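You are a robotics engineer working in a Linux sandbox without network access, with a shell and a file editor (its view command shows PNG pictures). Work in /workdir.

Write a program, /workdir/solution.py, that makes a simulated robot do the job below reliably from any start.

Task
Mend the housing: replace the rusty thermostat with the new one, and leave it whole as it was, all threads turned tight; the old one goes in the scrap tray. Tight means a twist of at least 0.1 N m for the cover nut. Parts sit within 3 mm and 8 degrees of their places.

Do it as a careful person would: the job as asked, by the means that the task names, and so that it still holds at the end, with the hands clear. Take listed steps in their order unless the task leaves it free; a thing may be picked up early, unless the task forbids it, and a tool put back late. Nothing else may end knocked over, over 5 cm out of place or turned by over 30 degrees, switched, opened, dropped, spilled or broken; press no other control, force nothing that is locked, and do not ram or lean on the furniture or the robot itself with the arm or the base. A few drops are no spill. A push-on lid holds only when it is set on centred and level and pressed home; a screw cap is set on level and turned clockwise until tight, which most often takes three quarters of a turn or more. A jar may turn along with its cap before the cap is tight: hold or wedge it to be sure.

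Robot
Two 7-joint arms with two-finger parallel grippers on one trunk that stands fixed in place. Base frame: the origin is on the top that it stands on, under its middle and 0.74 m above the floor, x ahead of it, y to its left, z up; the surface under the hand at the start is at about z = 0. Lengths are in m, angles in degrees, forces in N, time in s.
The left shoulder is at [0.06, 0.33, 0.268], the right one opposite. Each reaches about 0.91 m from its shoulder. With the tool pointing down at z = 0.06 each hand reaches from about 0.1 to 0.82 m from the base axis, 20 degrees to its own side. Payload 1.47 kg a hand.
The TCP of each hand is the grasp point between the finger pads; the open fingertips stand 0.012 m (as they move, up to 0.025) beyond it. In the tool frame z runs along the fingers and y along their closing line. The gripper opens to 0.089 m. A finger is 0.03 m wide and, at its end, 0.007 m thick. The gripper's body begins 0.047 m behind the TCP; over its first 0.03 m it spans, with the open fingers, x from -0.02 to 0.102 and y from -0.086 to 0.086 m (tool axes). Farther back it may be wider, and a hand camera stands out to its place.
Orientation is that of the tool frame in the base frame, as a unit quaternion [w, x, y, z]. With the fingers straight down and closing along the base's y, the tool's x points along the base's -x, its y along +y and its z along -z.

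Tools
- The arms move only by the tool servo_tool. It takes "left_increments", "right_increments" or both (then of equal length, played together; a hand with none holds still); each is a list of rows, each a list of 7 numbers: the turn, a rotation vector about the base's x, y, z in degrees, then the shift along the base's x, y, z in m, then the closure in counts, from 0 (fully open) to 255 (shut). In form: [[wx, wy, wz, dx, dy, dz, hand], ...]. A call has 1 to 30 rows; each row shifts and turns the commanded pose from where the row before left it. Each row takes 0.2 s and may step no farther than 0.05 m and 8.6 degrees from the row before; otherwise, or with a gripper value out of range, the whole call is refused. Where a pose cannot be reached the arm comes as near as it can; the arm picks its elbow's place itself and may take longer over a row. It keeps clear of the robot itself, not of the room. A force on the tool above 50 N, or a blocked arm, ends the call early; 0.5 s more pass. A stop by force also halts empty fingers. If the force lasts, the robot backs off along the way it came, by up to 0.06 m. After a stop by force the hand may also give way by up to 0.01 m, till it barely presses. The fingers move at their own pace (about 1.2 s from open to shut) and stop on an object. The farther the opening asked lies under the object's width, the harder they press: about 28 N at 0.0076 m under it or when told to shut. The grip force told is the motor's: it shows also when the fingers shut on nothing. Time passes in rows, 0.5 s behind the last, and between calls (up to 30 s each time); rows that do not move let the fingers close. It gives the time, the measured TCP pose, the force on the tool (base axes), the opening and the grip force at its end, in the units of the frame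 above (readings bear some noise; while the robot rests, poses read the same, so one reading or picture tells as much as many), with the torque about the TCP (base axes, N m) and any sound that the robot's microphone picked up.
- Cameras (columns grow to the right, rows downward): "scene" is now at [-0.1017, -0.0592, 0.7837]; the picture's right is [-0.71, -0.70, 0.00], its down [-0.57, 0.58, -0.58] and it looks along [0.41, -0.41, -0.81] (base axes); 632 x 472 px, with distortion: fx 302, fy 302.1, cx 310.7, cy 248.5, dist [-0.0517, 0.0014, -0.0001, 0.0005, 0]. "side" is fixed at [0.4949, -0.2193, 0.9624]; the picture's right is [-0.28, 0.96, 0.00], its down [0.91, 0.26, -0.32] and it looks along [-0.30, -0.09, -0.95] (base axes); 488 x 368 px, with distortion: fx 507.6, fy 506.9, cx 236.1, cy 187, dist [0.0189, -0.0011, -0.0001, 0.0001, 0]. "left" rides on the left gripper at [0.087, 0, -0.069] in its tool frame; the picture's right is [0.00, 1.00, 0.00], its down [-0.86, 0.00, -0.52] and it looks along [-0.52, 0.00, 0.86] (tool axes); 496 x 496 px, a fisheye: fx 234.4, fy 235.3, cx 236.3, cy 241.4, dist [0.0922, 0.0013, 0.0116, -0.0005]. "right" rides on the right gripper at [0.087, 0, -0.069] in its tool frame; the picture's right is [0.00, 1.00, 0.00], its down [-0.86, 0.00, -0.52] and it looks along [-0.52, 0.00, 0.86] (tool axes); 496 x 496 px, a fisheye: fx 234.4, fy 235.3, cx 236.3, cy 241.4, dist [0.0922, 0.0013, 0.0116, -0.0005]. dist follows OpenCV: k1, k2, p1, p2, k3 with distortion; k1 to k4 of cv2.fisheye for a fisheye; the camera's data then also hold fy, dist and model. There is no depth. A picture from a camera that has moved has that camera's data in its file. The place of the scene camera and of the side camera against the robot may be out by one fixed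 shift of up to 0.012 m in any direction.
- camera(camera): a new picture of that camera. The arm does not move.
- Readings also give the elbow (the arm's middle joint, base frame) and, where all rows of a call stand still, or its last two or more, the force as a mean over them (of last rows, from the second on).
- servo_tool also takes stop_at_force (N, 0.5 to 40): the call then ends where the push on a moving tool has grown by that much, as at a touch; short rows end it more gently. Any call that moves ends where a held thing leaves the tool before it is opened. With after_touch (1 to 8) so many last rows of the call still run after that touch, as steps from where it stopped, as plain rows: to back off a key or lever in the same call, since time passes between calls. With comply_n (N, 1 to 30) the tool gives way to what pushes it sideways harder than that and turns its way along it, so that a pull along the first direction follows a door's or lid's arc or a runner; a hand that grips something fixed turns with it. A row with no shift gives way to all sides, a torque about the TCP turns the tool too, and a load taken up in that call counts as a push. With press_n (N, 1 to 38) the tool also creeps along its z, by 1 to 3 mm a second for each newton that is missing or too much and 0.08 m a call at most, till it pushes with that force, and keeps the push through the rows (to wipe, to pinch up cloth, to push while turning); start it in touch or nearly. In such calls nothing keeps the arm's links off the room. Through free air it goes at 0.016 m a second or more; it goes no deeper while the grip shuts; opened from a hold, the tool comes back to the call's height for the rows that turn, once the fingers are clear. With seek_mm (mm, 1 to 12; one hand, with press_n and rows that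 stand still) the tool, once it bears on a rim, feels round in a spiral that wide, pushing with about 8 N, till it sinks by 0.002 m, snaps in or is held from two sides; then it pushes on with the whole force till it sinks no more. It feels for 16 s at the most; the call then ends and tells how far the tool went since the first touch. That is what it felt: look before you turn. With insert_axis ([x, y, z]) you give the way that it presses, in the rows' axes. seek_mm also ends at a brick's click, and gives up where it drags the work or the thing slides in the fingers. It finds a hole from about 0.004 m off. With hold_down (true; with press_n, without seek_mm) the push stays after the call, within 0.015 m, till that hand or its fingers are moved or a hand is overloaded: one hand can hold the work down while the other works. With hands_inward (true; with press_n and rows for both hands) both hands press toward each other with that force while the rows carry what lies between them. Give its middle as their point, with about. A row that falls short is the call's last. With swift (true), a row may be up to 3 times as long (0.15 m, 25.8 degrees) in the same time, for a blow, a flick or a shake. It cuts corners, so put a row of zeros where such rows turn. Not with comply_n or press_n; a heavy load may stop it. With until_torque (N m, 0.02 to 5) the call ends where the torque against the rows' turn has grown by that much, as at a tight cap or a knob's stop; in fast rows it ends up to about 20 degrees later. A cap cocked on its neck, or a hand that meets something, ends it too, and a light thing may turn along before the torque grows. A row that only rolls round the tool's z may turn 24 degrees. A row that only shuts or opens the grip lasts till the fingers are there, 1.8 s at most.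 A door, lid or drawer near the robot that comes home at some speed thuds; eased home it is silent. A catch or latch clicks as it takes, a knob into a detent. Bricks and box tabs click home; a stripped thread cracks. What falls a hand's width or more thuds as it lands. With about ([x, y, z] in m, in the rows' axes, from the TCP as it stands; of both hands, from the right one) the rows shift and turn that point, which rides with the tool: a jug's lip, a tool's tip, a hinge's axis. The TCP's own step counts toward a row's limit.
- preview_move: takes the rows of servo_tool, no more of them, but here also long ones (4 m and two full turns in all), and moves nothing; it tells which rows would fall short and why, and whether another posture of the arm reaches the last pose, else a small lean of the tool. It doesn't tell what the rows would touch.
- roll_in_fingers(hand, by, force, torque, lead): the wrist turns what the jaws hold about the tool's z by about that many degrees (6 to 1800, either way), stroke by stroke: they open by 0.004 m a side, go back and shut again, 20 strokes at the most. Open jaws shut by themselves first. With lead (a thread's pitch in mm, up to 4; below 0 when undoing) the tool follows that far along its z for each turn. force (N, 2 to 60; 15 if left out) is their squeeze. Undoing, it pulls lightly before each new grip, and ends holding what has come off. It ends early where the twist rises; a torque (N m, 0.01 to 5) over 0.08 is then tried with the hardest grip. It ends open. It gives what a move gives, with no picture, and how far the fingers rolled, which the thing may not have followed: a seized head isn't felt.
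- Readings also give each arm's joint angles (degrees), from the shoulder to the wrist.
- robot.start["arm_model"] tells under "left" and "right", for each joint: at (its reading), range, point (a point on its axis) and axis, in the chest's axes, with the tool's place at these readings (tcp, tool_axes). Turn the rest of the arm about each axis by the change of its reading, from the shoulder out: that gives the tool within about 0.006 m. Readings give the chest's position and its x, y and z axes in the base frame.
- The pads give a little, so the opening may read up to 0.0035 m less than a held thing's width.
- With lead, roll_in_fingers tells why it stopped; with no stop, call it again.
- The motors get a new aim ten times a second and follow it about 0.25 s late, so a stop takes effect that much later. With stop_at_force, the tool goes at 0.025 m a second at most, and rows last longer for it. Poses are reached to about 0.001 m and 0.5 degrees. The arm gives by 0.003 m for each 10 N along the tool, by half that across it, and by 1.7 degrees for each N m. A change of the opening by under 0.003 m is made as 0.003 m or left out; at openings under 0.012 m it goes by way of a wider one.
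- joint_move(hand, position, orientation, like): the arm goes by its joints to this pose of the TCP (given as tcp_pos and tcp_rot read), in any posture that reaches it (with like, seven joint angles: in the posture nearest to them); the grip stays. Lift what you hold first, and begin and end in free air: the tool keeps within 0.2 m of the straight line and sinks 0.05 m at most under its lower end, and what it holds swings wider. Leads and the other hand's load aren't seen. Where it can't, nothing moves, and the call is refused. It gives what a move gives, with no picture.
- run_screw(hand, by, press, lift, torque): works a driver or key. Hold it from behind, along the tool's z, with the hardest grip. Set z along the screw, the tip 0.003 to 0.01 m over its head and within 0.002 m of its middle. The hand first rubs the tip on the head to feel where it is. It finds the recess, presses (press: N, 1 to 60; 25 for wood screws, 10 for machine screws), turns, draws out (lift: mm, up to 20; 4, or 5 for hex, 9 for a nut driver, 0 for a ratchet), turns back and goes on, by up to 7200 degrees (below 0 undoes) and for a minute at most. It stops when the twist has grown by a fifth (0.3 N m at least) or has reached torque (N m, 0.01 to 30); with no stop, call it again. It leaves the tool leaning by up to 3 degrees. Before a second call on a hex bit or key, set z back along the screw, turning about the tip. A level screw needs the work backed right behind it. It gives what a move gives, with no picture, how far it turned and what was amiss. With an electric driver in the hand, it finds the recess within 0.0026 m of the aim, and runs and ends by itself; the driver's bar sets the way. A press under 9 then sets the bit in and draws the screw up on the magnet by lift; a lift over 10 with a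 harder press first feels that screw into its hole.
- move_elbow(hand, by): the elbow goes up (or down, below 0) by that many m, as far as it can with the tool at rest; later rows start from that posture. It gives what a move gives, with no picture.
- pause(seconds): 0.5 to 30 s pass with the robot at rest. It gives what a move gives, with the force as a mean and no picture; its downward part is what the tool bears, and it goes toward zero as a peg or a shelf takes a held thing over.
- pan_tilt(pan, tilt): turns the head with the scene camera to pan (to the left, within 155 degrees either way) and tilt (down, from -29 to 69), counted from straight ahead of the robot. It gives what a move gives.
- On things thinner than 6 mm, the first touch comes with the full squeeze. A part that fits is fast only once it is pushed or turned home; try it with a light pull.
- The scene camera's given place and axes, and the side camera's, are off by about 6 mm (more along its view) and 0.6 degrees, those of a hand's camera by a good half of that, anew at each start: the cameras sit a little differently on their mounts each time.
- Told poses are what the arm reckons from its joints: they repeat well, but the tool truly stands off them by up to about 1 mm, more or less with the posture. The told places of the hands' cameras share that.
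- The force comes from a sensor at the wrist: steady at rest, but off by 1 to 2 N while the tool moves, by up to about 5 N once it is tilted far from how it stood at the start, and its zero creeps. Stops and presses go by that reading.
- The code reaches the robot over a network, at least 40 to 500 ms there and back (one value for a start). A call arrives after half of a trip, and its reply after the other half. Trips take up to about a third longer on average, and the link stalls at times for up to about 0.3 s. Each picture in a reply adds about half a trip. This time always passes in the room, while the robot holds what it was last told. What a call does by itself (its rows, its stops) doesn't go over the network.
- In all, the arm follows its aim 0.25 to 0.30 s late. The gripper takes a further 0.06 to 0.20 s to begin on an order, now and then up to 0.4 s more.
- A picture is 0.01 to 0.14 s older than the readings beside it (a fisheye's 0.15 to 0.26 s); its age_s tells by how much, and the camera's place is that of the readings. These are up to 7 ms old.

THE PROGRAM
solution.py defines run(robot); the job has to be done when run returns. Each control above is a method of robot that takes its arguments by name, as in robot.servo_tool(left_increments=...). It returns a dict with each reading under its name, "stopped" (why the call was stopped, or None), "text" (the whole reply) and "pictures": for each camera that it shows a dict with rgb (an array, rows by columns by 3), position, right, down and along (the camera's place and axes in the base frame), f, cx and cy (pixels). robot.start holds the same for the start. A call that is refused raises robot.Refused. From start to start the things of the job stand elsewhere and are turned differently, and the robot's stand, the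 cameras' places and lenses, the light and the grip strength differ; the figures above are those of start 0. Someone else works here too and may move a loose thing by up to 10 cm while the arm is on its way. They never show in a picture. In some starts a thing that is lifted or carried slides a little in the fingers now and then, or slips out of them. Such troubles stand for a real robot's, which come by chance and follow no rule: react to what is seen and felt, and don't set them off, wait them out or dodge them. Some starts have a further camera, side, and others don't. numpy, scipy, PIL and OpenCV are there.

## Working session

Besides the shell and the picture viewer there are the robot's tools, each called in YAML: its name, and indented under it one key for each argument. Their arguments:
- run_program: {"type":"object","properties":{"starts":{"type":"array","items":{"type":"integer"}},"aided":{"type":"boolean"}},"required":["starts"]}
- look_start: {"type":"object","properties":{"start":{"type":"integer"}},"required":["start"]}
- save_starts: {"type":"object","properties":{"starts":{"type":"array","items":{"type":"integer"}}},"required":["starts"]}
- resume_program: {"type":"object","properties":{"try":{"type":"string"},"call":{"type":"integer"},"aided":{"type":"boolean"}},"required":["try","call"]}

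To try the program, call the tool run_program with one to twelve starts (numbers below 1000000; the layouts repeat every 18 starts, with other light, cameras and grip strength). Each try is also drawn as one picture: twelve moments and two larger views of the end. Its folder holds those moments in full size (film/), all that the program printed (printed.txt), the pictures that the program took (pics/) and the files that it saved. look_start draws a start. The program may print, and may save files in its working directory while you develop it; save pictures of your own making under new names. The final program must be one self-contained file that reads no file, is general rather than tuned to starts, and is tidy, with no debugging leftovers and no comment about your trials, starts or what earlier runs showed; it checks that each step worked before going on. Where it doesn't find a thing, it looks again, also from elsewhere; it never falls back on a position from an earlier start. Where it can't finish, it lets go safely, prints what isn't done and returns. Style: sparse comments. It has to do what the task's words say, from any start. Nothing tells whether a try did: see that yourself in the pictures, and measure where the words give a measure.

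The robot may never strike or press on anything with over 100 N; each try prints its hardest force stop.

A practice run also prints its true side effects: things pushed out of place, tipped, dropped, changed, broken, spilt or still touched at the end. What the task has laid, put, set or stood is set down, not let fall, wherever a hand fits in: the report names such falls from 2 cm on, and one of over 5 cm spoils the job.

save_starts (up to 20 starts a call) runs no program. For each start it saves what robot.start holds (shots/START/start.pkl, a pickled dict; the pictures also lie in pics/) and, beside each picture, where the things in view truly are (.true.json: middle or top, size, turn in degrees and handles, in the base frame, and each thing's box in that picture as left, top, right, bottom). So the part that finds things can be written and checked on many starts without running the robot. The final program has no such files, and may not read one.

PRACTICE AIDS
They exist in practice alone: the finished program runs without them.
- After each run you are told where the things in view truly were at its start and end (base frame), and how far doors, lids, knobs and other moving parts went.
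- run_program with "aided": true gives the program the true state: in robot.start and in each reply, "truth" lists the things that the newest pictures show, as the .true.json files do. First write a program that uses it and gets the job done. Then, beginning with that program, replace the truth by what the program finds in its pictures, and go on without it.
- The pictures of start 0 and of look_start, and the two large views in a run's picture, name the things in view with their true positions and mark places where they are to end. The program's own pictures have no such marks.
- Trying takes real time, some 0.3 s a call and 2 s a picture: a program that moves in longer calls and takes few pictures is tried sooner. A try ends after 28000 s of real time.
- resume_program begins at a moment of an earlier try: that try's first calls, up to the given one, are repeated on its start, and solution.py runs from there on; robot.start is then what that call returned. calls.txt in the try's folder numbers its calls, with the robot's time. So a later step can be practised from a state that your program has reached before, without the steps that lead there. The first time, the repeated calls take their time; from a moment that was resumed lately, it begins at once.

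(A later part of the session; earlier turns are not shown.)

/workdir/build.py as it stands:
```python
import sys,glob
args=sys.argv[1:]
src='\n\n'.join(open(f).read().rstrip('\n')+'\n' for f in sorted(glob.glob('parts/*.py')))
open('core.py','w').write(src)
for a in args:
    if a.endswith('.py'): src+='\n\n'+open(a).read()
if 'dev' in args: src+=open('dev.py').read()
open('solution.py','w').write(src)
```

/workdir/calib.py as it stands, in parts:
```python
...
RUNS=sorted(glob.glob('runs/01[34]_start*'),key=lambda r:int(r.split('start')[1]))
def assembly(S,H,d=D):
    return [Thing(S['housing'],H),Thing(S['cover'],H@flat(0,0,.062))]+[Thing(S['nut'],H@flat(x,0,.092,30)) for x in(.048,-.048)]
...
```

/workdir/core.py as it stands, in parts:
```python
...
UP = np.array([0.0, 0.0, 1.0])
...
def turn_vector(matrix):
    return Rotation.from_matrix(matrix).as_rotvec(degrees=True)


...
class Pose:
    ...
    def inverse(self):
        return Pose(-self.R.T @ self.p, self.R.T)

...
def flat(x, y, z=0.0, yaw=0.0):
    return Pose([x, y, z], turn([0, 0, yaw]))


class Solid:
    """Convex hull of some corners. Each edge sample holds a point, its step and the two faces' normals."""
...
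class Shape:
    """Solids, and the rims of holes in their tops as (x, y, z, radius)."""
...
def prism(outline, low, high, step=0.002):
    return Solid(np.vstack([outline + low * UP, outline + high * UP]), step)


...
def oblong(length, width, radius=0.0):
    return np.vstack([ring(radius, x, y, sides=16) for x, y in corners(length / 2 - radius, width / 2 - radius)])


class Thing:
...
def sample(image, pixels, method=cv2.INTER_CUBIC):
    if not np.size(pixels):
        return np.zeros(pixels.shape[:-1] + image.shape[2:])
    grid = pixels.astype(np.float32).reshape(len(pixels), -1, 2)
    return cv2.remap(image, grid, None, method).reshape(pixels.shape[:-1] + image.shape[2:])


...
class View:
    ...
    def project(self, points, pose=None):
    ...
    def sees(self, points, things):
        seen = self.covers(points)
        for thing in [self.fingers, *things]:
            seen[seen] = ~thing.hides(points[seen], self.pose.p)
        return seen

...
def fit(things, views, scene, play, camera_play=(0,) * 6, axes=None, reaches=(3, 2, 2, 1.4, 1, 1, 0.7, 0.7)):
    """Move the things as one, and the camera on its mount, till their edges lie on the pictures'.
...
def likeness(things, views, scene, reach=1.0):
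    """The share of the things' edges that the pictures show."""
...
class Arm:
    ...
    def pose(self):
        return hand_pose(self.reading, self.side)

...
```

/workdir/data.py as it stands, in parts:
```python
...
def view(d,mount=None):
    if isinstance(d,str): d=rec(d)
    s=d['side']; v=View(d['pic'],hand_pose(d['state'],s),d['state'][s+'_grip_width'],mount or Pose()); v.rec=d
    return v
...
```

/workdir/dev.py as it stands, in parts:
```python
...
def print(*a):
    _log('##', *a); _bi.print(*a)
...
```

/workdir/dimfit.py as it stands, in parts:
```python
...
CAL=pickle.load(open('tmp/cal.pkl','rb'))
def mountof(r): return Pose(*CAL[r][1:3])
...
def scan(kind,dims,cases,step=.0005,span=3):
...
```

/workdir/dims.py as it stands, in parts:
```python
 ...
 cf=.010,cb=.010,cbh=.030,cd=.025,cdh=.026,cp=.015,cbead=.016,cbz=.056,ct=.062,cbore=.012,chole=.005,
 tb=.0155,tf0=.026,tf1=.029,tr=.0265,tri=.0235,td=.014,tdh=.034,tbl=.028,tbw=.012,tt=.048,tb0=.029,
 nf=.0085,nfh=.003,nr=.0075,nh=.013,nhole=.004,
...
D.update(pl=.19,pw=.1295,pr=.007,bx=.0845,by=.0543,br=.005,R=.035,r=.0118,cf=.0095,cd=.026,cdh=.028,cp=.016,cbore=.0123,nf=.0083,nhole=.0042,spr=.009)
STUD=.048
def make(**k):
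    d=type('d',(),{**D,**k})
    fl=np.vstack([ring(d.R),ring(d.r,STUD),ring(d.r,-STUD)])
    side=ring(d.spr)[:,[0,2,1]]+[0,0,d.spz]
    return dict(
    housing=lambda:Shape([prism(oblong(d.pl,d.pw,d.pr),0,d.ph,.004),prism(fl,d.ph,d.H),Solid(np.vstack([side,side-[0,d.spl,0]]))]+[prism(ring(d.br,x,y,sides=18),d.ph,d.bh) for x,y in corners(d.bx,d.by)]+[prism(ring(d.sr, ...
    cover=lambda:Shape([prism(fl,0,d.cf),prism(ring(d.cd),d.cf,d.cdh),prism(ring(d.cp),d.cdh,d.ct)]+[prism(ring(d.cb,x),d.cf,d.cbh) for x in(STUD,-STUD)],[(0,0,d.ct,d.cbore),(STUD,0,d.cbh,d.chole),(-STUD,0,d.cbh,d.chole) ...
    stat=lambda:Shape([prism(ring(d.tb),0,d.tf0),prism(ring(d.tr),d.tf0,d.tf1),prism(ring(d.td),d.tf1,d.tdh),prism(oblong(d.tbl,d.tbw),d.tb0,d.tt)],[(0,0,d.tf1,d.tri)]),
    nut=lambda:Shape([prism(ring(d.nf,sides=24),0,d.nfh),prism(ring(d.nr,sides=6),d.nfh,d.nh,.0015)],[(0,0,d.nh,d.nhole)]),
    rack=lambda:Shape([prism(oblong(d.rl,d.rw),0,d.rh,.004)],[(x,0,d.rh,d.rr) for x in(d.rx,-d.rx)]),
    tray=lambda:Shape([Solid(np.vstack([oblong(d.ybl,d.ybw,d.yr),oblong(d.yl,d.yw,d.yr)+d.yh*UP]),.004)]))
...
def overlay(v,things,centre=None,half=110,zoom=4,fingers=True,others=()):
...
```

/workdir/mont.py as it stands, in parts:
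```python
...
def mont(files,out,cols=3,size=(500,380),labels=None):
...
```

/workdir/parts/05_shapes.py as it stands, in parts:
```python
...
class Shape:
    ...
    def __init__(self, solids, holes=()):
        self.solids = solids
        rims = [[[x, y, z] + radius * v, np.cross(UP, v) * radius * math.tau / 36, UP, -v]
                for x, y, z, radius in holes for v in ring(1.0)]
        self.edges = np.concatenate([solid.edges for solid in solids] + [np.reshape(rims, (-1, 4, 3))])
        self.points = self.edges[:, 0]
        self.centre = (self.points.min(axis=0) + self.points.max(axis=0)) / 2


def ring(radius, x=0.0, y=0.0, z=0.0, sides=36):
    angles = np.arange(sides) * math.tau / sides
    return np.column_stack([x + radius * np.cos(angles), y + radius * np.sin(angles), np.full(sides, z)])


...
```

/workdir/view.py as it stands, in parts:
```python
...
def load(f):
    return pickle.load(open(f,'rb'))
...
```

View /workdir/tmp/m.png

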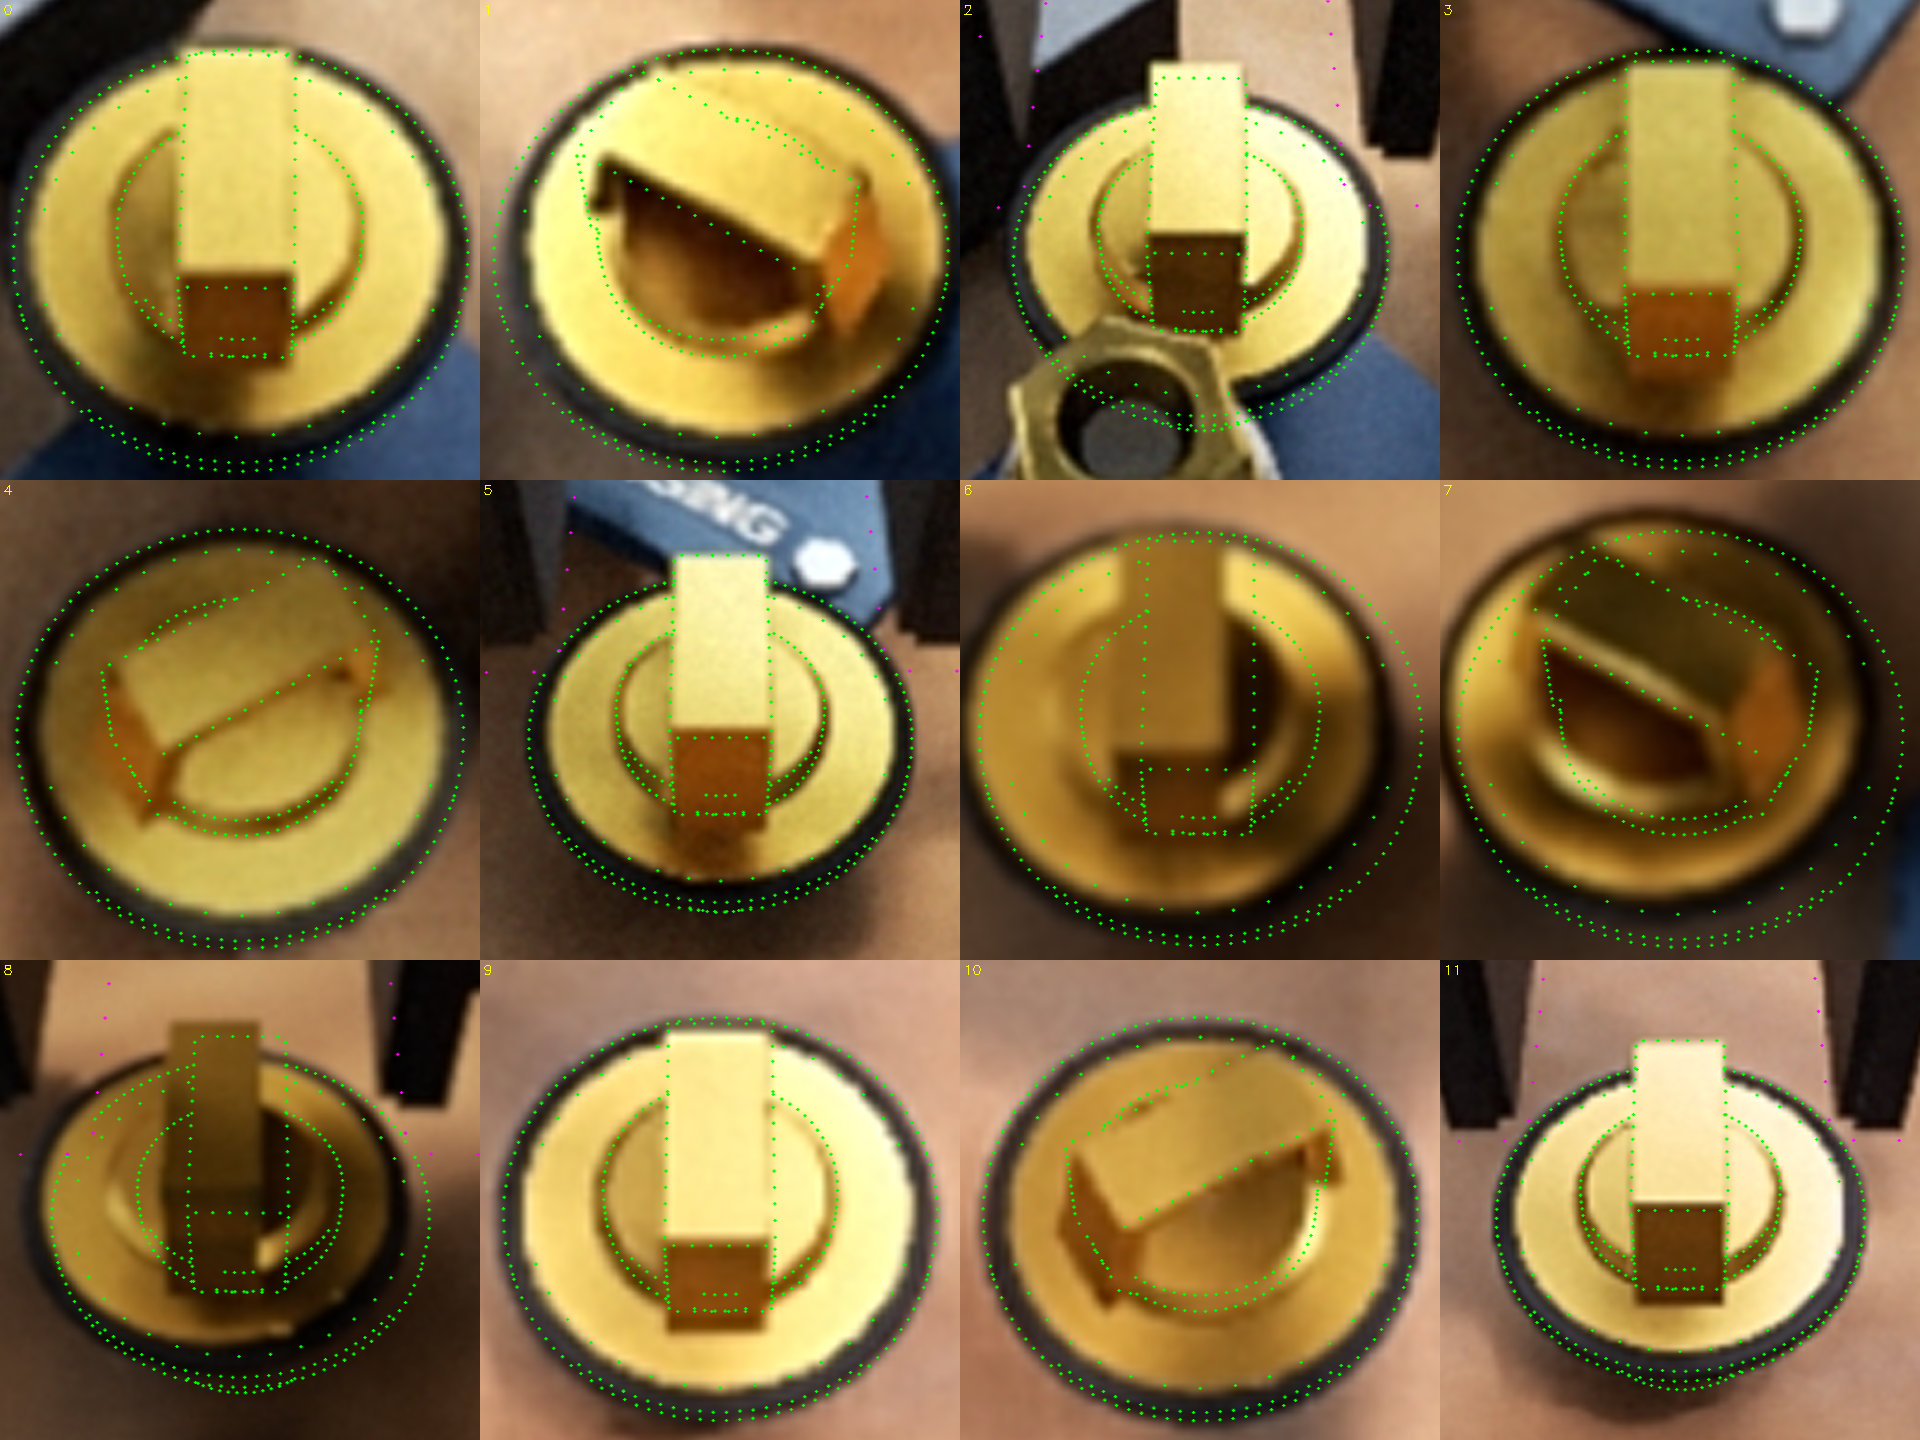

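```bash
cd /workdir && python3 - <<'EOF'
p='dims.py'; s=open(p).read()
s=s.replace("prism(oblong(d.tbl,d.tbw),d.tb0,d.tt)]","Solid(np.vstack([oblong(d.tbl,d.tbw)+d.tt*UP,oblong(d.tbl0,d.tbw)+d.tf1*UP]))]").replace("tb0=.029","tbl0=.036").replace("tbl=.028","tbl=.026")
open(p,'w').write(s)
EOF
cat > t2.py <<'EOF'
from dimfit import *
S={k:f() for k,f in make().items()}
ims=[];C=[]
for r in RUNS:
    fs=sorted(glob.glob(r+'/p*.pkl')); vs=[view(f,mountof(r)) for f in fs[7:11]]
    if not vs: continue
    t=tr(vs[0].rec,'new thermostat')[0]; c=t['centre']
    print(r,len(fs),vs[0].rec['side'],CAL[r][0],t)
    if t['tilt'] or vs[0].rec['side']!=CAL[r][0]: continue
    th=Thing(S['stat'],flat(c[0],c[1],c[2]-.024,t['yaw']+90))
    C.append(([th],vs,assembly(S,Pose(*CAL[r][3:]))))
for it in range(2):
    for th,vs,sc in C: fit(th,vs,sc,(.002,.002,0,0,0,2))
    scan('stat','tf0 tf1 tr tri td tdh tbl tbl0 tbw tt'.split(),C,step=.0005)
EOF
python3 t2.py
```

```text
runs/013_start0 14 left right {'name': 'new thermostat', 'centre': [0.278, -0.062, 0.024], 'size': [0.053, 0.053, 0.048], 'yaw': 173.0, 'tilt': 0, 'foot_top_z': [0.0, 0.048]}
runs/014_start1 16 left left {'name': 'new thermostat', 'centre': [0.329, 0.091, 0.025], 'size': [0.053, 0.053, 0.048], 'yaw': 167.0, 'tilt': 13, 'foot_top_z': [-0.005, 0.056]}
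runs/014_start2 18 right left {'name': 'new thermostat', 'centre': [0.304, 0.069, 0.032], 'size': [0.053, 0.053, 0.048], 'yaw': 136.0, 'tilt': 0, 'foot_top_z': [0.008, 0.056]}
runs/014_start3 16 left left {'name': 'new thermostat', 'centre': [0.16, -0.114, 0.024], 'size': [0.053, 0.053, 0.048], 'yaw': -55.0, 'tilt': 0, 'foot_top_z': [0.0, 0.048]}
runs/014_start4 16 right left {'name': 'new thermostat', 'centre': [0.356, -0.112, 0.024], 'size': [0.053, 0.053, 0.048], 'yaw': 65.0, 'tilt': 0, 'foot_top_z': [0.0, 0.048]}
runs/014_start5 16 left left {'name': 'new thermostat', 'centre': [0.368, 0.217, 0.024], 'size': [0.053, 0.053, 0.048], 'yaw': -55.0, 'tilt': 0, 'foot_top_z': [0.0, 0.048]}
runs/014_start6 9 right left {'name': 'new thermostat', 'centre': [0.187, 0.172, 0.025], 'size': [0.053, 0.053, 0.048], 'yaw': 99.0, 'tilt': 14, 'foot_top_z': [-0.006, 0.056]}
runs/014_start7 16 left left {'name': 'new thermostat', 'centre': [0.341, 0.035, 0.024], 'size': [0.053, 0.053, 0.048], 'yaw': -23.0, 'tilt': 0, 'foot_top_z': [0.0, 0.048]}
runs/014_start8 16 right left {'name': 'new thermostat', 'centre': [0.174, 0.139, 0.024], 'size': [0.053, 0.053, 0.048], 'yaw': -71.0, 'tilt': 0, 'foot_top_z': [0.0, 0.048]}
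runs/013_start9 16 right left {'name': 'new thermostat', 'centre': [0.14, 0.054, 0.025], 'size': [0.053, 0.053, 0.048], 'yaw': 125.0, 'tilt': 14, 'foot_top_z': [-0.005, 0.055]}
runs/014_start10 17 right left {'name': 'new thermostat', 'centre': [0.085, 0.103, 0.024], 'size': [0.053, 0.053, 0.048], 'yaw': 95.0, 'tilt': 0, 'foot_top_z': [0.0, 0.048]}
runs/014_start11 18 left left {'name': 'new thermostat', 'centre': [0.106, -0.067, 0.024], 'size': [0.053, 0.053, 0.048], 'yaw': -155.0, 'tilt': 0, 'foot_top_z': [0.0, 0.048]}
runs/014_start12 16 right left {'name': 'new thermostat', 'centre': [0.181, 0.153, 0.025], 'size': [0.053, 0.053, 0.048], 'yaw': 17.0, 'tilt': 8, 'foot_top_z': [-0.003, 0.053]}
runs/014_start13 18 right left {'name': 'new thermostat', 'centre': [0.287, 0.098, 0.025], 'size': [0.053, 0.053, 0.048], 'yaw': -26.0, 'tilt': 14, 'foot_top_z': [-0.006, 0.057]}
tf0 0.0245 [ 0.   -0.09 -0.44 -1.03 -1.85 -2.69 -3.46] 0.605
tf1 0.029 [-8.11 -5.21 -2.08  0.   -0.06 -2.51 -6.41] 0.605
tr 0.027 [-14.82 -14.28  -7.27  -0.39   0.    -5.44 -12.42] 0.609
tri 0.0235 [-14.72 -12.66  -6.1    0.    -1.81  -8.89 -13.98] 0.609
td 0.0145 [-0.12 -0.09 -1.06 -1.02  0.   -0.34 -2.54] 0.619
tdh 0.0325 [ 0.   -0.01 -0.2  -0.37 -0.54 -0.62 -0.65] 0.623
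tbl 0.026 [-1.5  -0.69 -0.15  0.   -0.01 -0.28 -0.65] 0.623
tbl0 0.0345 [ 0.   -0.32 -0.71 -1.02 -1.27 -1.45 -1.65] 0.633
tbw 0.012 [-3.01 -1.45 -0.03  0.   -0.88 -2.52 -4.14] 0.633
tt 0.0485 [-2.14 -1.72 -1.06 -0.46  0.   -0.64 -1.64] 0.638
tf0 0.026 [-3.39 -2.77 -2.07 -1.41 -0.81 -0.32  0.  ] 0.653
tf1 0.0285 [ -3.96  -1.26   0.    -0.39  -2.56  -6.36 -10.98] 0.657
tr 0.027 [-18.53 -14.3   -5.63   0.    -3.73 -12.75 -20.72] 0.657
tri 0.0235 [-13.98 -11.82  -5.52   0.    -1.1   -7.13 -12.56] 0.657
td 0.015 [-0.93 -2.87 -3.16 -0.83  0.   -2.46 -5.02] 0.665
tdh 0.031 [ 0.   -0.03 -0.39 -0.88 -1.51 -2.1  -2.68] 0.674
tbl 0.0265 [-2.07 -1.34 -0.57 -0.05  0.   -0.5  -1.26] 0.675
tbl0 0.033 [ 0.   -0.26 -0.47 -0.79 -1.21 -1.53 -1.9 ] 0.682
tbw 0.012 [-3.07 -1.42 -0.34  0.   -1.05 -2.8  -4.42] 0.682
tt 0.0485 [-1.4  -0.87 -0.33  0.   -0.62 -1.68 -2.71] 0.682
```

```bash
cd /workdir && cat > cal2.py <<'EOF'
from dimfit import *
S={k:f() for k,f in make().items()}
M={}
RE=(10,10,8,6,5,4,3,3,2,2,1.4,1.4,1,1,1,.7,.7,.7)
for r in RUNS:
    M[r,CAL[r][0]]=CAL[r][1:3]
    o='left' if CAL[r][0]=='right' else 'right'
    vs=[view(f) for f in sorted(glob.glob(r+'/p*.pkl'))[:11]]; vs=[v for v in vs if v.rec['side']==o]
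    th=assembly(S,Pose(*CAL[r][3:]))
    s=fit(th,vs,[],(.0005,.0005,0,0,0,.2),(.005,)*3+(.4,)*3,reaches=RE)
    m=vs[0].told.inverse()@vs[0].pose; M[r,o]=(m.p,m.R)
    print(r,o,len(vs),'%.2f'%s,m.p*1e3,turn_vector(m.R))
vs=[view('runs/002_start1/a%d.pkl'%i) for i in range(1,8)]
th=assembly(S,flat(.26,-.02,0,-90))
s=fit(th,vs,[],(.005,.005,0,0,0,1),(.005,)*3+(.4,)*3,reaches=RE)
m=vs[0].told.inverse()@vs[0].pose; print(s,m.p*1e3,turn_vector(m.R),th[0].pose.p*1e3,th[0].pose.yaw,[round(likeness(th,[v],[]),2) for v in vs]); M['old','right']=(m.p,m.R); M['oldH']=(th[0].pose.p,th[0].pose.R)
pickle.dump(M,open('tmp/mounts.pkl','wb'))
EOF
python3 cal2.py
cat >> dimfit.py <<'EOF'
MOUNT=pickle.load(open('tmp/mounts.pkl','rb')) if os.path.exists('tmp/mounts.pkl') else {}
def cview(f):
    d=rec(f); r=os.path.dirname(f)
    return view(d,Pose(*MOUNT[r if r in RUNS else 'old',d['side']]))
def files(r): return sorted(glob.glob(r+'/p*.pkl'))
EOF
cat > t2.py <<'EOF'
from dimfit import *
D.update(tf0=.026,tf1=.029,tr=.027,td=.015,tdh=.031,tbl=.0265,tbl0=.033,tt=.0485)
S={k:f() for k,f in make().items()}
ims=[];C=[]
for r in RUNS:
    vs=[cview(f) for f in files(r)[7:11]]
    if not vs: continue
    t=tr(vs[0].rec,'new thermostat')[0]; c=t['centre']
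    if t['tilt']: continue
    th=Thing(S['stat'],flat(c[0],c[1],c[2]-.024,t['yaw']+90))
    C.append(([th],vs,assembly(S,Pose(*CAL[r][3:]))))
for it in range(2):
    for th,vs,sc in C: fit(th,vs,sc,(.002,.002,0,0,0,2))
    scan('stat','tf0 tf1 tr tri td tdh tbl tbl0 tbw tt'.split(),C,step=.0005/(1+it))
H=Pose(*MOUNT['oldH']); h=Thing(S['housing'],H)
vs=[cview('runs/007_start1/empty%d.pkl'%i) for i in range(3)]
scan('housing','rec st sr R r H'.split(),[([h],vs,[])],step=.0005)
S={k:f() for k,f in make().items()}
old=Thing(S['stat'],H@flat(0,0,.033,90)); vo=[cview('runs/007_start1/open%d.pkl'%i) for i in range(4)]
print(fit([old],vo,[h],(.002,.002,.002,2,2,5)),(H.inverse()@old.pose).p*1e3,old.pose.yaw,old.pose.tilt)
ims=[overlay(v,[h],[.26,-.02,.06],half=80,zoom=4) for v in vs]+[overlay(v,[h,old],[.26,-.02,.06],half=80,zoom=4) for v in vo[:3]]
mont(ims,'tmp/m.png',3,(640,640))
EOF
python3 t2.py
```

```text
runs/013_start0 left 6 0.60 [-0.14 -3.02 -3.64] [-0.26  0.17 -0.3 ]
runs/014_start1 right 2 0.68 [2.98 0.76 8.54] [ 0.21  0.13 -0.09]
runs/014_start2 right 6 0.67 [-2.18 -0.79  1.27] [ 0.04  0.05 -0.27]
runs/014_start3 right 2 0.68 [-0.27  1.48 -2.23] [ 0.1   0.51 -0.61]
runs/014_start4 right 6 0.63 [-4.45 -1.67  2.85] [-0.22 -0.22 -0.03]
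runs/014_start5 right 2 0.67 [-4.81  0.44 -4.13] [ 0.09  0.08 -0.36]
runs/014_start6 right 4 0.64 [2.01 0.64 9.3 ] [-0.16 -0.17 -0.11]
runs/014_start7 right 2 0.68 [-0.59  4.12  7.42] [-0.08  0.17 -0.14]
runs/014_start8 right 6 0.70 [1.64 1.   0.87] [-0.02  0.09 -0.14]
runs/013_start9 right 6 0.67 [-4.23 -1.42  0.1 ] [-0.14  0.31 -0.31]
runs/014_start10 right 6 0.60 [ 2.95  0.43 -2.68] [-0.22  0.21  0.15]
runs/014_start11 right 2 0.64 [2.04 2.98 0.84] [-0.18 -0.12  0.21]
runs/014_start12 right 6 0.64 [-2.51  4.23 -2.78] [ 0.26 -0.04  0.19]
runs/014_start13 right 6 0.70 [-0.52  1.94  2.95] [ 0.29 -0.09 -0.42]
runs/013_start14 right 2 0.70 [-0.09  0.49 -3.7 ] [ 0.04 -0.11  0.28]
0.588272041689997 [1.47 2.5  6.97] [0.29 0.06 0.49] [260.95 -19.68   0.  ] -90.55769968075451 [np.float64(0.65), np.float64(0.54), np.float64(0.5), np.float64(0.6), np.float64(0.6), np.float64(0.66), np.float64(0.6)]
tf0 0.027 [-2.1  -1.45 -0.85 -0.32 -0.    0.   -0.28] 0.643
tf1 0.029 [-9.74 -3.27 -0.96  0.   -0.89 -3.66 -8.27] 0.643
tr 0.027 [-16.74 -12.14  -4.75   0.    -3.18 -11.75 -19.4 ] 0.643
tri 0.0235 [-14.48 -12.21  -5.89   0.    -1.02  -7.39 -12.81] 0.643
td 0.015 [-3.62 -3.35 -1.61  0.   -1.39 -4.69 -7.96] 0.643
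tdh 0.0315 [-1.12 -0.21 -0.08 -0.    0.   -0.21 -0.58] 0.643
tbl 0.0265 [-1.27 -0.65 -0.16  0.   -0.28 -0.86 -1.4 ] 0.643
tbl0 0.033 [-0.71 -0.41 -0.19  0.   -0.02 -0.18 -0.44] 0.643
tbw 0.012 [-2.48 -1.23 -0.35  0.   -0.8  -2.17 -3.52] 0.643
tt 0.0485 [-1.31 -0.88 -0.33  0.   -0.34 -1.27 -2.15] 0.643
tf0 0.027 [-0.4  -0.19 -0.04  0.   -0.05 -0.15 -0.33] 0.645
tf1 0.02925 [-2.61 -1.47 -0.48 -0.04  0.   -0.47 -1.43] 0.646
tr 0.027 [-7.49 -3.79 -0.95  0.   -1.12 -4.03 -8.07] 0.646
tri 0.02375 [-9.87 -6.24 -2.69 -0.28  0.   -1.72 -4.91] 0.649
td 0.015 [-2.86 -1.73 -0.61  0.   -0.42 -1.51 -3.01] 0.649
tdh 0.0315 [-0.1  -0.04 -0.04  0.   -0.05 -0.17 -0.3 ] 0.649
tbl 0.0265 [-0.32 -0.17 -0.06  0.   -0.13 -0.32 -0.63] 0.649
tbl0 0.033 [-0.34 -0.19 -0.05  0.   -0.03 -0.03 -0.05] 0.649
tbw 0.012 [-0.75 -0.46 -0.19  0.   -0.37 -0.88 -1.46] 0.649
tt 0.0485 [-0.78 -0.51 -0.18  0.   -0.06 -0.21 -0.68] 0.649
rec 0.0285 [-2.98 -2.04 -2.35 -2.79 -1.    0.   -2.01] 0.526
st 0.1005 [-0.65 -0.25  0.   -0.03 -0.16 -0.19 -0.42] 0.526
sr 0.004 [-0.29 -0.76 -0.41  0.   -0.91 -2.73 -4.31] 0.526
R 0.035 [-5.68 -2.93 -0.34  0.   -1.88 -4.33 -6.44] 0.526
r 0.0118 [-4.05 -2.04 -0.38  0.   -0.93 -2.8  -4.57] 0.526
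H 0.0625 [-9.16 -6.02 -2.78 -0.44  0.   -1.12 -3.37] 0.531
0.5275055958810408 [ 0.06 -0.68 34.13] -0.6689839659296409 0.6952909177925903
```

View /workdir/tmp/m.png

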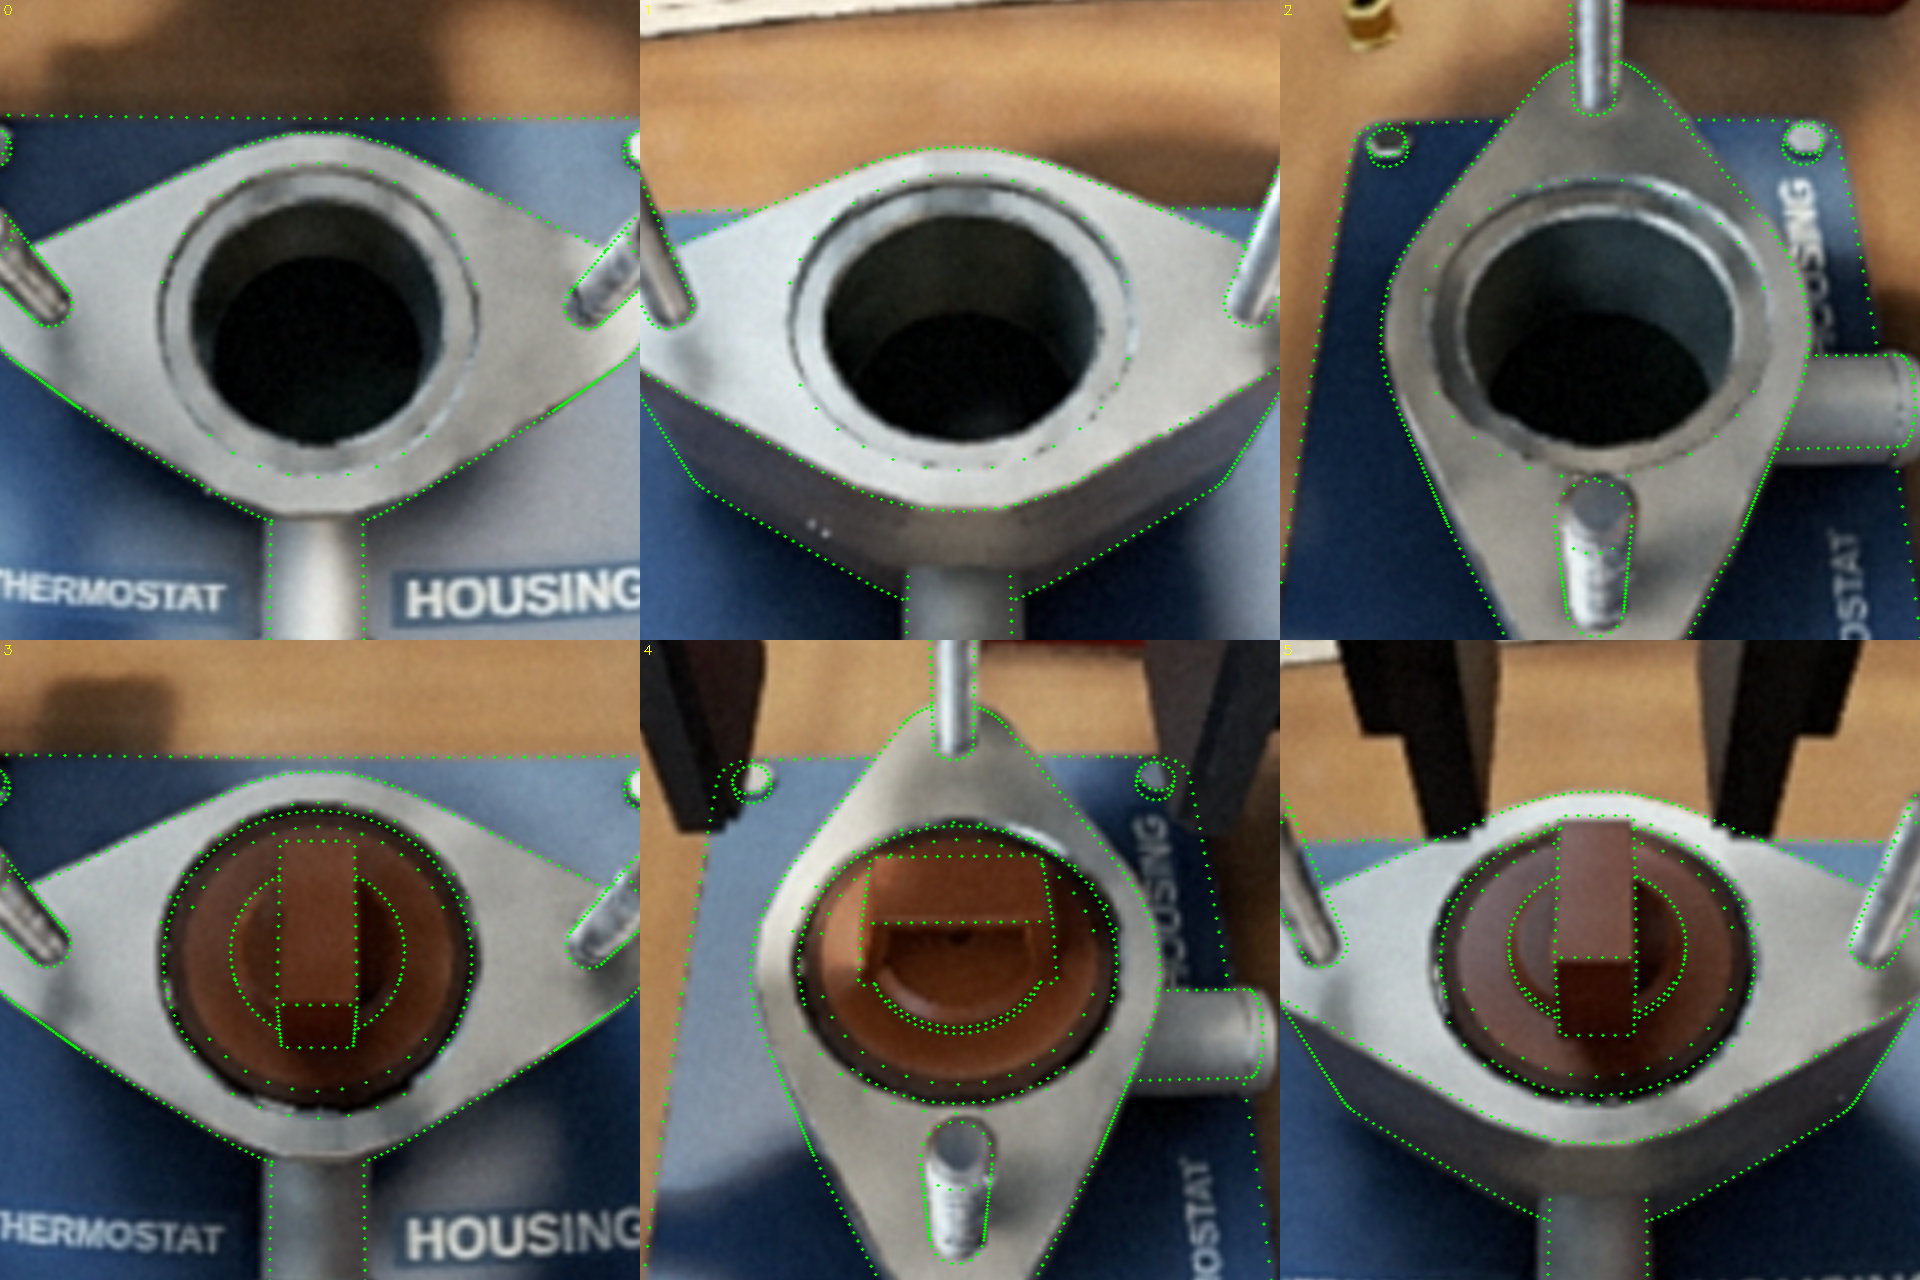

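```bash
cd /workdir && python3 - <<'EOF'
p='dims.py'; s=open(p).read()
s=s.replace("STUD=.048\n","D.update(tf0=.0265,tf1=.029,tr=.0269,tri=.0236,td=.015,tdh=.031,tbl=.0265,tbl0=.033,tt=.048,rec=.028,lw=.42,lf=-.0965,lt=.04,lh=.265,l0=0.)\nSTUD=.048\n",1)
s=s.replace("    rack=lambda","    leaf=lambda:Shape([Solid(np.array([(x,y+k,z) for x in(-d.lw/2,d.lw/2) for y,z in((d.lf,d.l0),(d.lt,d.lh)) for k in(0,.002)]),.008)]),\n    rack=lambda")
open(p,'w').write(s)
EOF
cat > t2.py <<'EOF'
from dimfit import *
S={k:f() for k,f in make().items()}
ims=[]
for r in RUNS[3:5]:
    vs=[cview(f) for f in files(r)[:7]]
    T={t['name']:t for v in vs for t in v.rec['truth']}
    th=[Thing(S[k],flat(*T[n]['centre'][:2],0,T[n]['yaw'])) for k,n in(('tray','scrap tray'),('leaf','thermostat housing leaflet'))]
    H=Pose(*CAL[r][3:]); th.append(Thing(S['rack'],flat(H.p[0]+.025,H.p[1]+.17)))
    for v in (vs[0],vs[2],vs[3]):
        ims.append(overlay(v,th,v.pose([0,0,.3]),half=220,zoom=640/440))
mont(ims,'tmp/m.png',3,(640,640))
EOF
python3 t2.py
```

```text
(no output)
```

View /workdir/tmp/m.png

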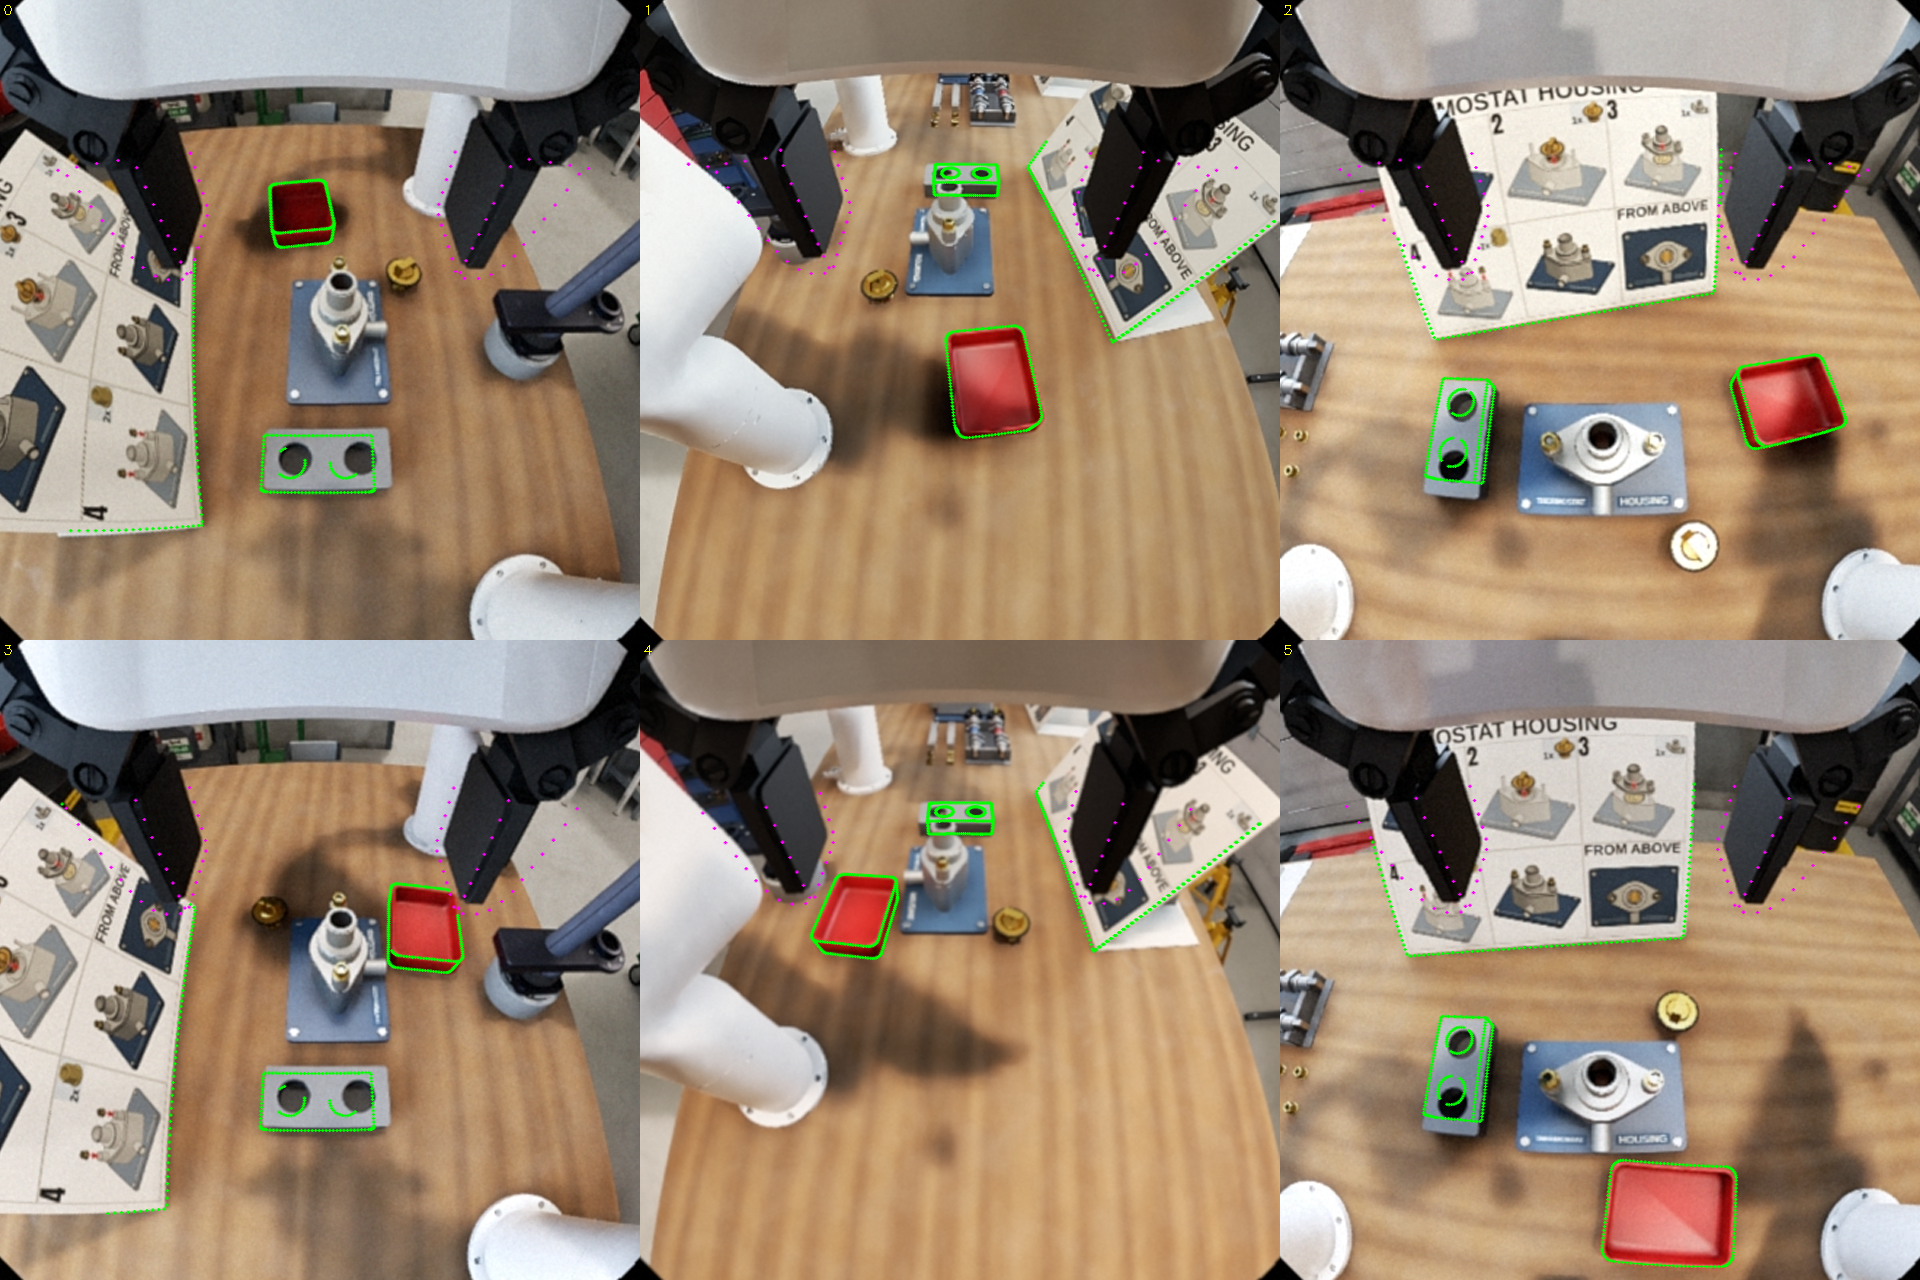

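```bash
cd /workdir && sed -i 's/math.tau \/ 36, UP, -v\]/math.tau \/ 36, UP, -UP]/' parts/05_shapes.py && python3 build.py && cat > t2.py <<'EOF'
from dimfit import *
D.update(rl=.136,rw=.064,rx=.035)
S={k:f() for k,f in make().items()}
C=[];CT=[];CL=[]
pts={k:[] for k in 'plate tray brass paper metal nut table rack rust'.split()}
rng=np.random.default_rng(0)
def grab(k,v,P,sc):
    P=P[v.sees(P,sc)]
    if len(P): pts[k].append(sample(v.rgb,v.project(P)))
for r in RUNS:
    vs=[cview(f) for f in files(r)[:10]]
    T={t['name']:t for v in vs for t in v.rec['truth']}
    tray,leaf=[Thing(S[k],flat(*T[n]['centre'][:2],0,T[n]['yaw'])) for k,n in(('tray','scrap tray'),('leaf','thermostat housing leaflet'))]
    H=Pose(*CAL[r][3:]); rack=Thing(S['rack'],flat(H.p[0]+.018,H.p[1]+.167)); A=assembly(S,H)
    t=T['new thermostat']; c=t['centre']; st=Thing(S['stat'],flat(c[0],c[1],c[2]-.024,t['yaw']+90))
    sc=A+[tray,leaf,rack,st]
    s=fit([rack],vs[:7],A+[st],(.005,.005,0,0,0,3)); print(r,'%.2f'%s,(rack.pose.p-H.p)*1e3,'%.1f'%rack.pose.yaw)
    C.append(([rack],vs[2:6],A+[st])); CT.append(([tray],vs[:4],A)); CL.append(([leaf],vs[:4],[]))
    for v in vs:
        grab('plate',v,H([(x,y,.0085) for x in(-.075,.075) for y in(-.03,0,.03)]+[(x,.05,.0085) for x in(-.04,0,.04)]),sc)
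        grab('tray',v,tray.pose(ring(.025,z=.036,sides=6)),sc)
        if not t['tilt']: grab('brass',v,st.pose(ring(.019,z=.0295,sides=8)),sc)
        grab('paper',v,leaf.pose([(x,-.0965+.1365*u-.001,.265*u) for x,u in zip(rng.uniform(-.2,.2,12),rng.uniform(.02,.9,12))]),sc)
        grab('metal',v,H(ring(.03,z=.072,sides=8)),sc)
        for n in A[2:]: grab('nut',v,n.pose(ring(.0068,z=.008,sides=12)[1::2]),sc)
        grab('rack',v,rack.pose([(0,0,.031),(.06,0,.031),(-.06,0,.031)]),sc)
        P=np.c_[rng.uniform(.2,.38,12),rng.uniform(-.25,.25,12)+H.p[1],np.zeros(12)]; grab('table',v,P,sc)
H=Pose(*MOUNT['oldH'])
for i in range(4): grab('rust',cview('runs/007_start1/open%d.pkl'%i),H(ring(.019,z=.063)),[])
scan('rack','rl rw rh rx rr'.split(),C,step=.001)
scan('tray','yl yw yr ybl ybw'.split(),CT,step=.001)
scan('leaf','lw lf lt lh'.split(),CL,step=.002)
ims=[]
for k,p in pts.items():
    p=np.clip(np.vstack(p),0,255); q=np.log(p+12); a,b=q[:,0]-q[:,1],q[:,1]-q[:,2]
    im=np.full((480,480,3),60,np.uint8); X=lambda a:int((a+.7)*240); Y=lambda b:int(480-(b+.7)*210)
    for g in np.arange(-.6,1.6,.2): 
        col=(200,200,200) if abs(g)<.01 else (90,90,90)
        cv2.line(im,(X(g),0),(X(g),480),col); cv2.line(im,(0,Y(g)),(480,Y(g)),col)
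    for x,y,c in zip(a,b,p): cv2.circle(im,(X(x),Y(y)),1,tuple(float(u) for u in np.clip(c[::-1]*1.0+30,0,255)),-1)
    ims.append(im)
mont(ims,'tmp/m.png',3,(480,480),list(pts))
pickle.dump(pts,open('tmp/colours.pkl','wb'))
EOF
python3 t2.py
```

```text
runs/013_start0 0.65 [ 15.39 165.33  -0.  ] -0.2
runs/014_start1 0.65 [ 14.88 164.63  -0.  ] -0.4
runs/014_start2 0.69 [ 14.63 164.79   0.  ] -0.4
runs/014_start3 0.67 [ 14.28 164.99  -0.  ] -0.2
runs/014_start4 0.69 [ 15.29 164.8   -0.  ] -0.6
runs/014_start5 0.67 [ 15.39 164.99   0.  ] -0.5
runs/014_start6 0.64 [ 15.  164.9  -0. ] -0.4
runs/014_start7 0.69 [ 13.3  164.79  -0.  ] 0.3
runs/014_start8 0.68 [ 13.2  164.93  -0.  ] 0.0
runs/013_start9 0.63 [ 15.27 164.53  -0.  ] -0.7
runs/014_start10 0.65 [ 14.81 164.72  -0.  ] -0.6
runs/014_start11 0.65 [ 15.15 164.83  -0.  ] -0.5
runs/014_start12 0.67 [ 14.65 164.55  -0.  ] -0.5
runs/014_start13 0.67 [ 15.46 165.3   -0.  ] -0.8
runs/013_start14 0.68 [ 15.14 164.92  -0.  ] -0.3
rl 0.136 [-3.24 -1.62 -0.25  0.   -1.26 -3.48 -5.92] 0.542
rw 0.065 [-11.91  -6.85  -2.69  -0.19   0.    -1.55  -4.43] 0.544
rh 0.032 [-31.29 -27.21 -20.79 -11.31  -1.92   0.    -7.28] 0.657
rx 0.034 [-3.85 -1.16  0.   -0.16 -1.06 -3.12 -5.49] 0.659
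rr 0.0175 [-14.18 -13.59 -10.31  -4.01   0.    -3.99 -12.29] 0.699
yl 0.13 [-2.82 -1.88 -0.6   0.   -0.35 -1.8  -4.03] 0.515
yw 0.099 [-1.43 -0.63  0.   -0.14 -1.11 -3.09 -5.73] 0.516
yr 0.01 [-0.22  0.   -0.36 -0.54 -0.85 -1.29 -1.8 ] 0.522
ybl 0.125 [-1.51 -0.78 -0.34  0.   -0.04 -0.56 -1.33] 0.522
ybw 0.096 [-1.55 -0.85 -0.39 -0.04  0.   -0.43 -0.68] 0.522
lw 0.422 [-9.6  -7.11 -3.42 -0.41  0.   -1.95 -4.55] 0.401
lf -0.0945 [-27.62 -24.92 -21.68  -9.62   0.   -12.91 -24.03] 0.497
lt 0.046 [-5.69 -4.82 -4.03 -2.63 -1.25 -0.61  0.  ] 0.523
lh 0.263 [-0.91 -0.56  0.   -1.77 -2.43 -1.32 -0.91] 0.541
```

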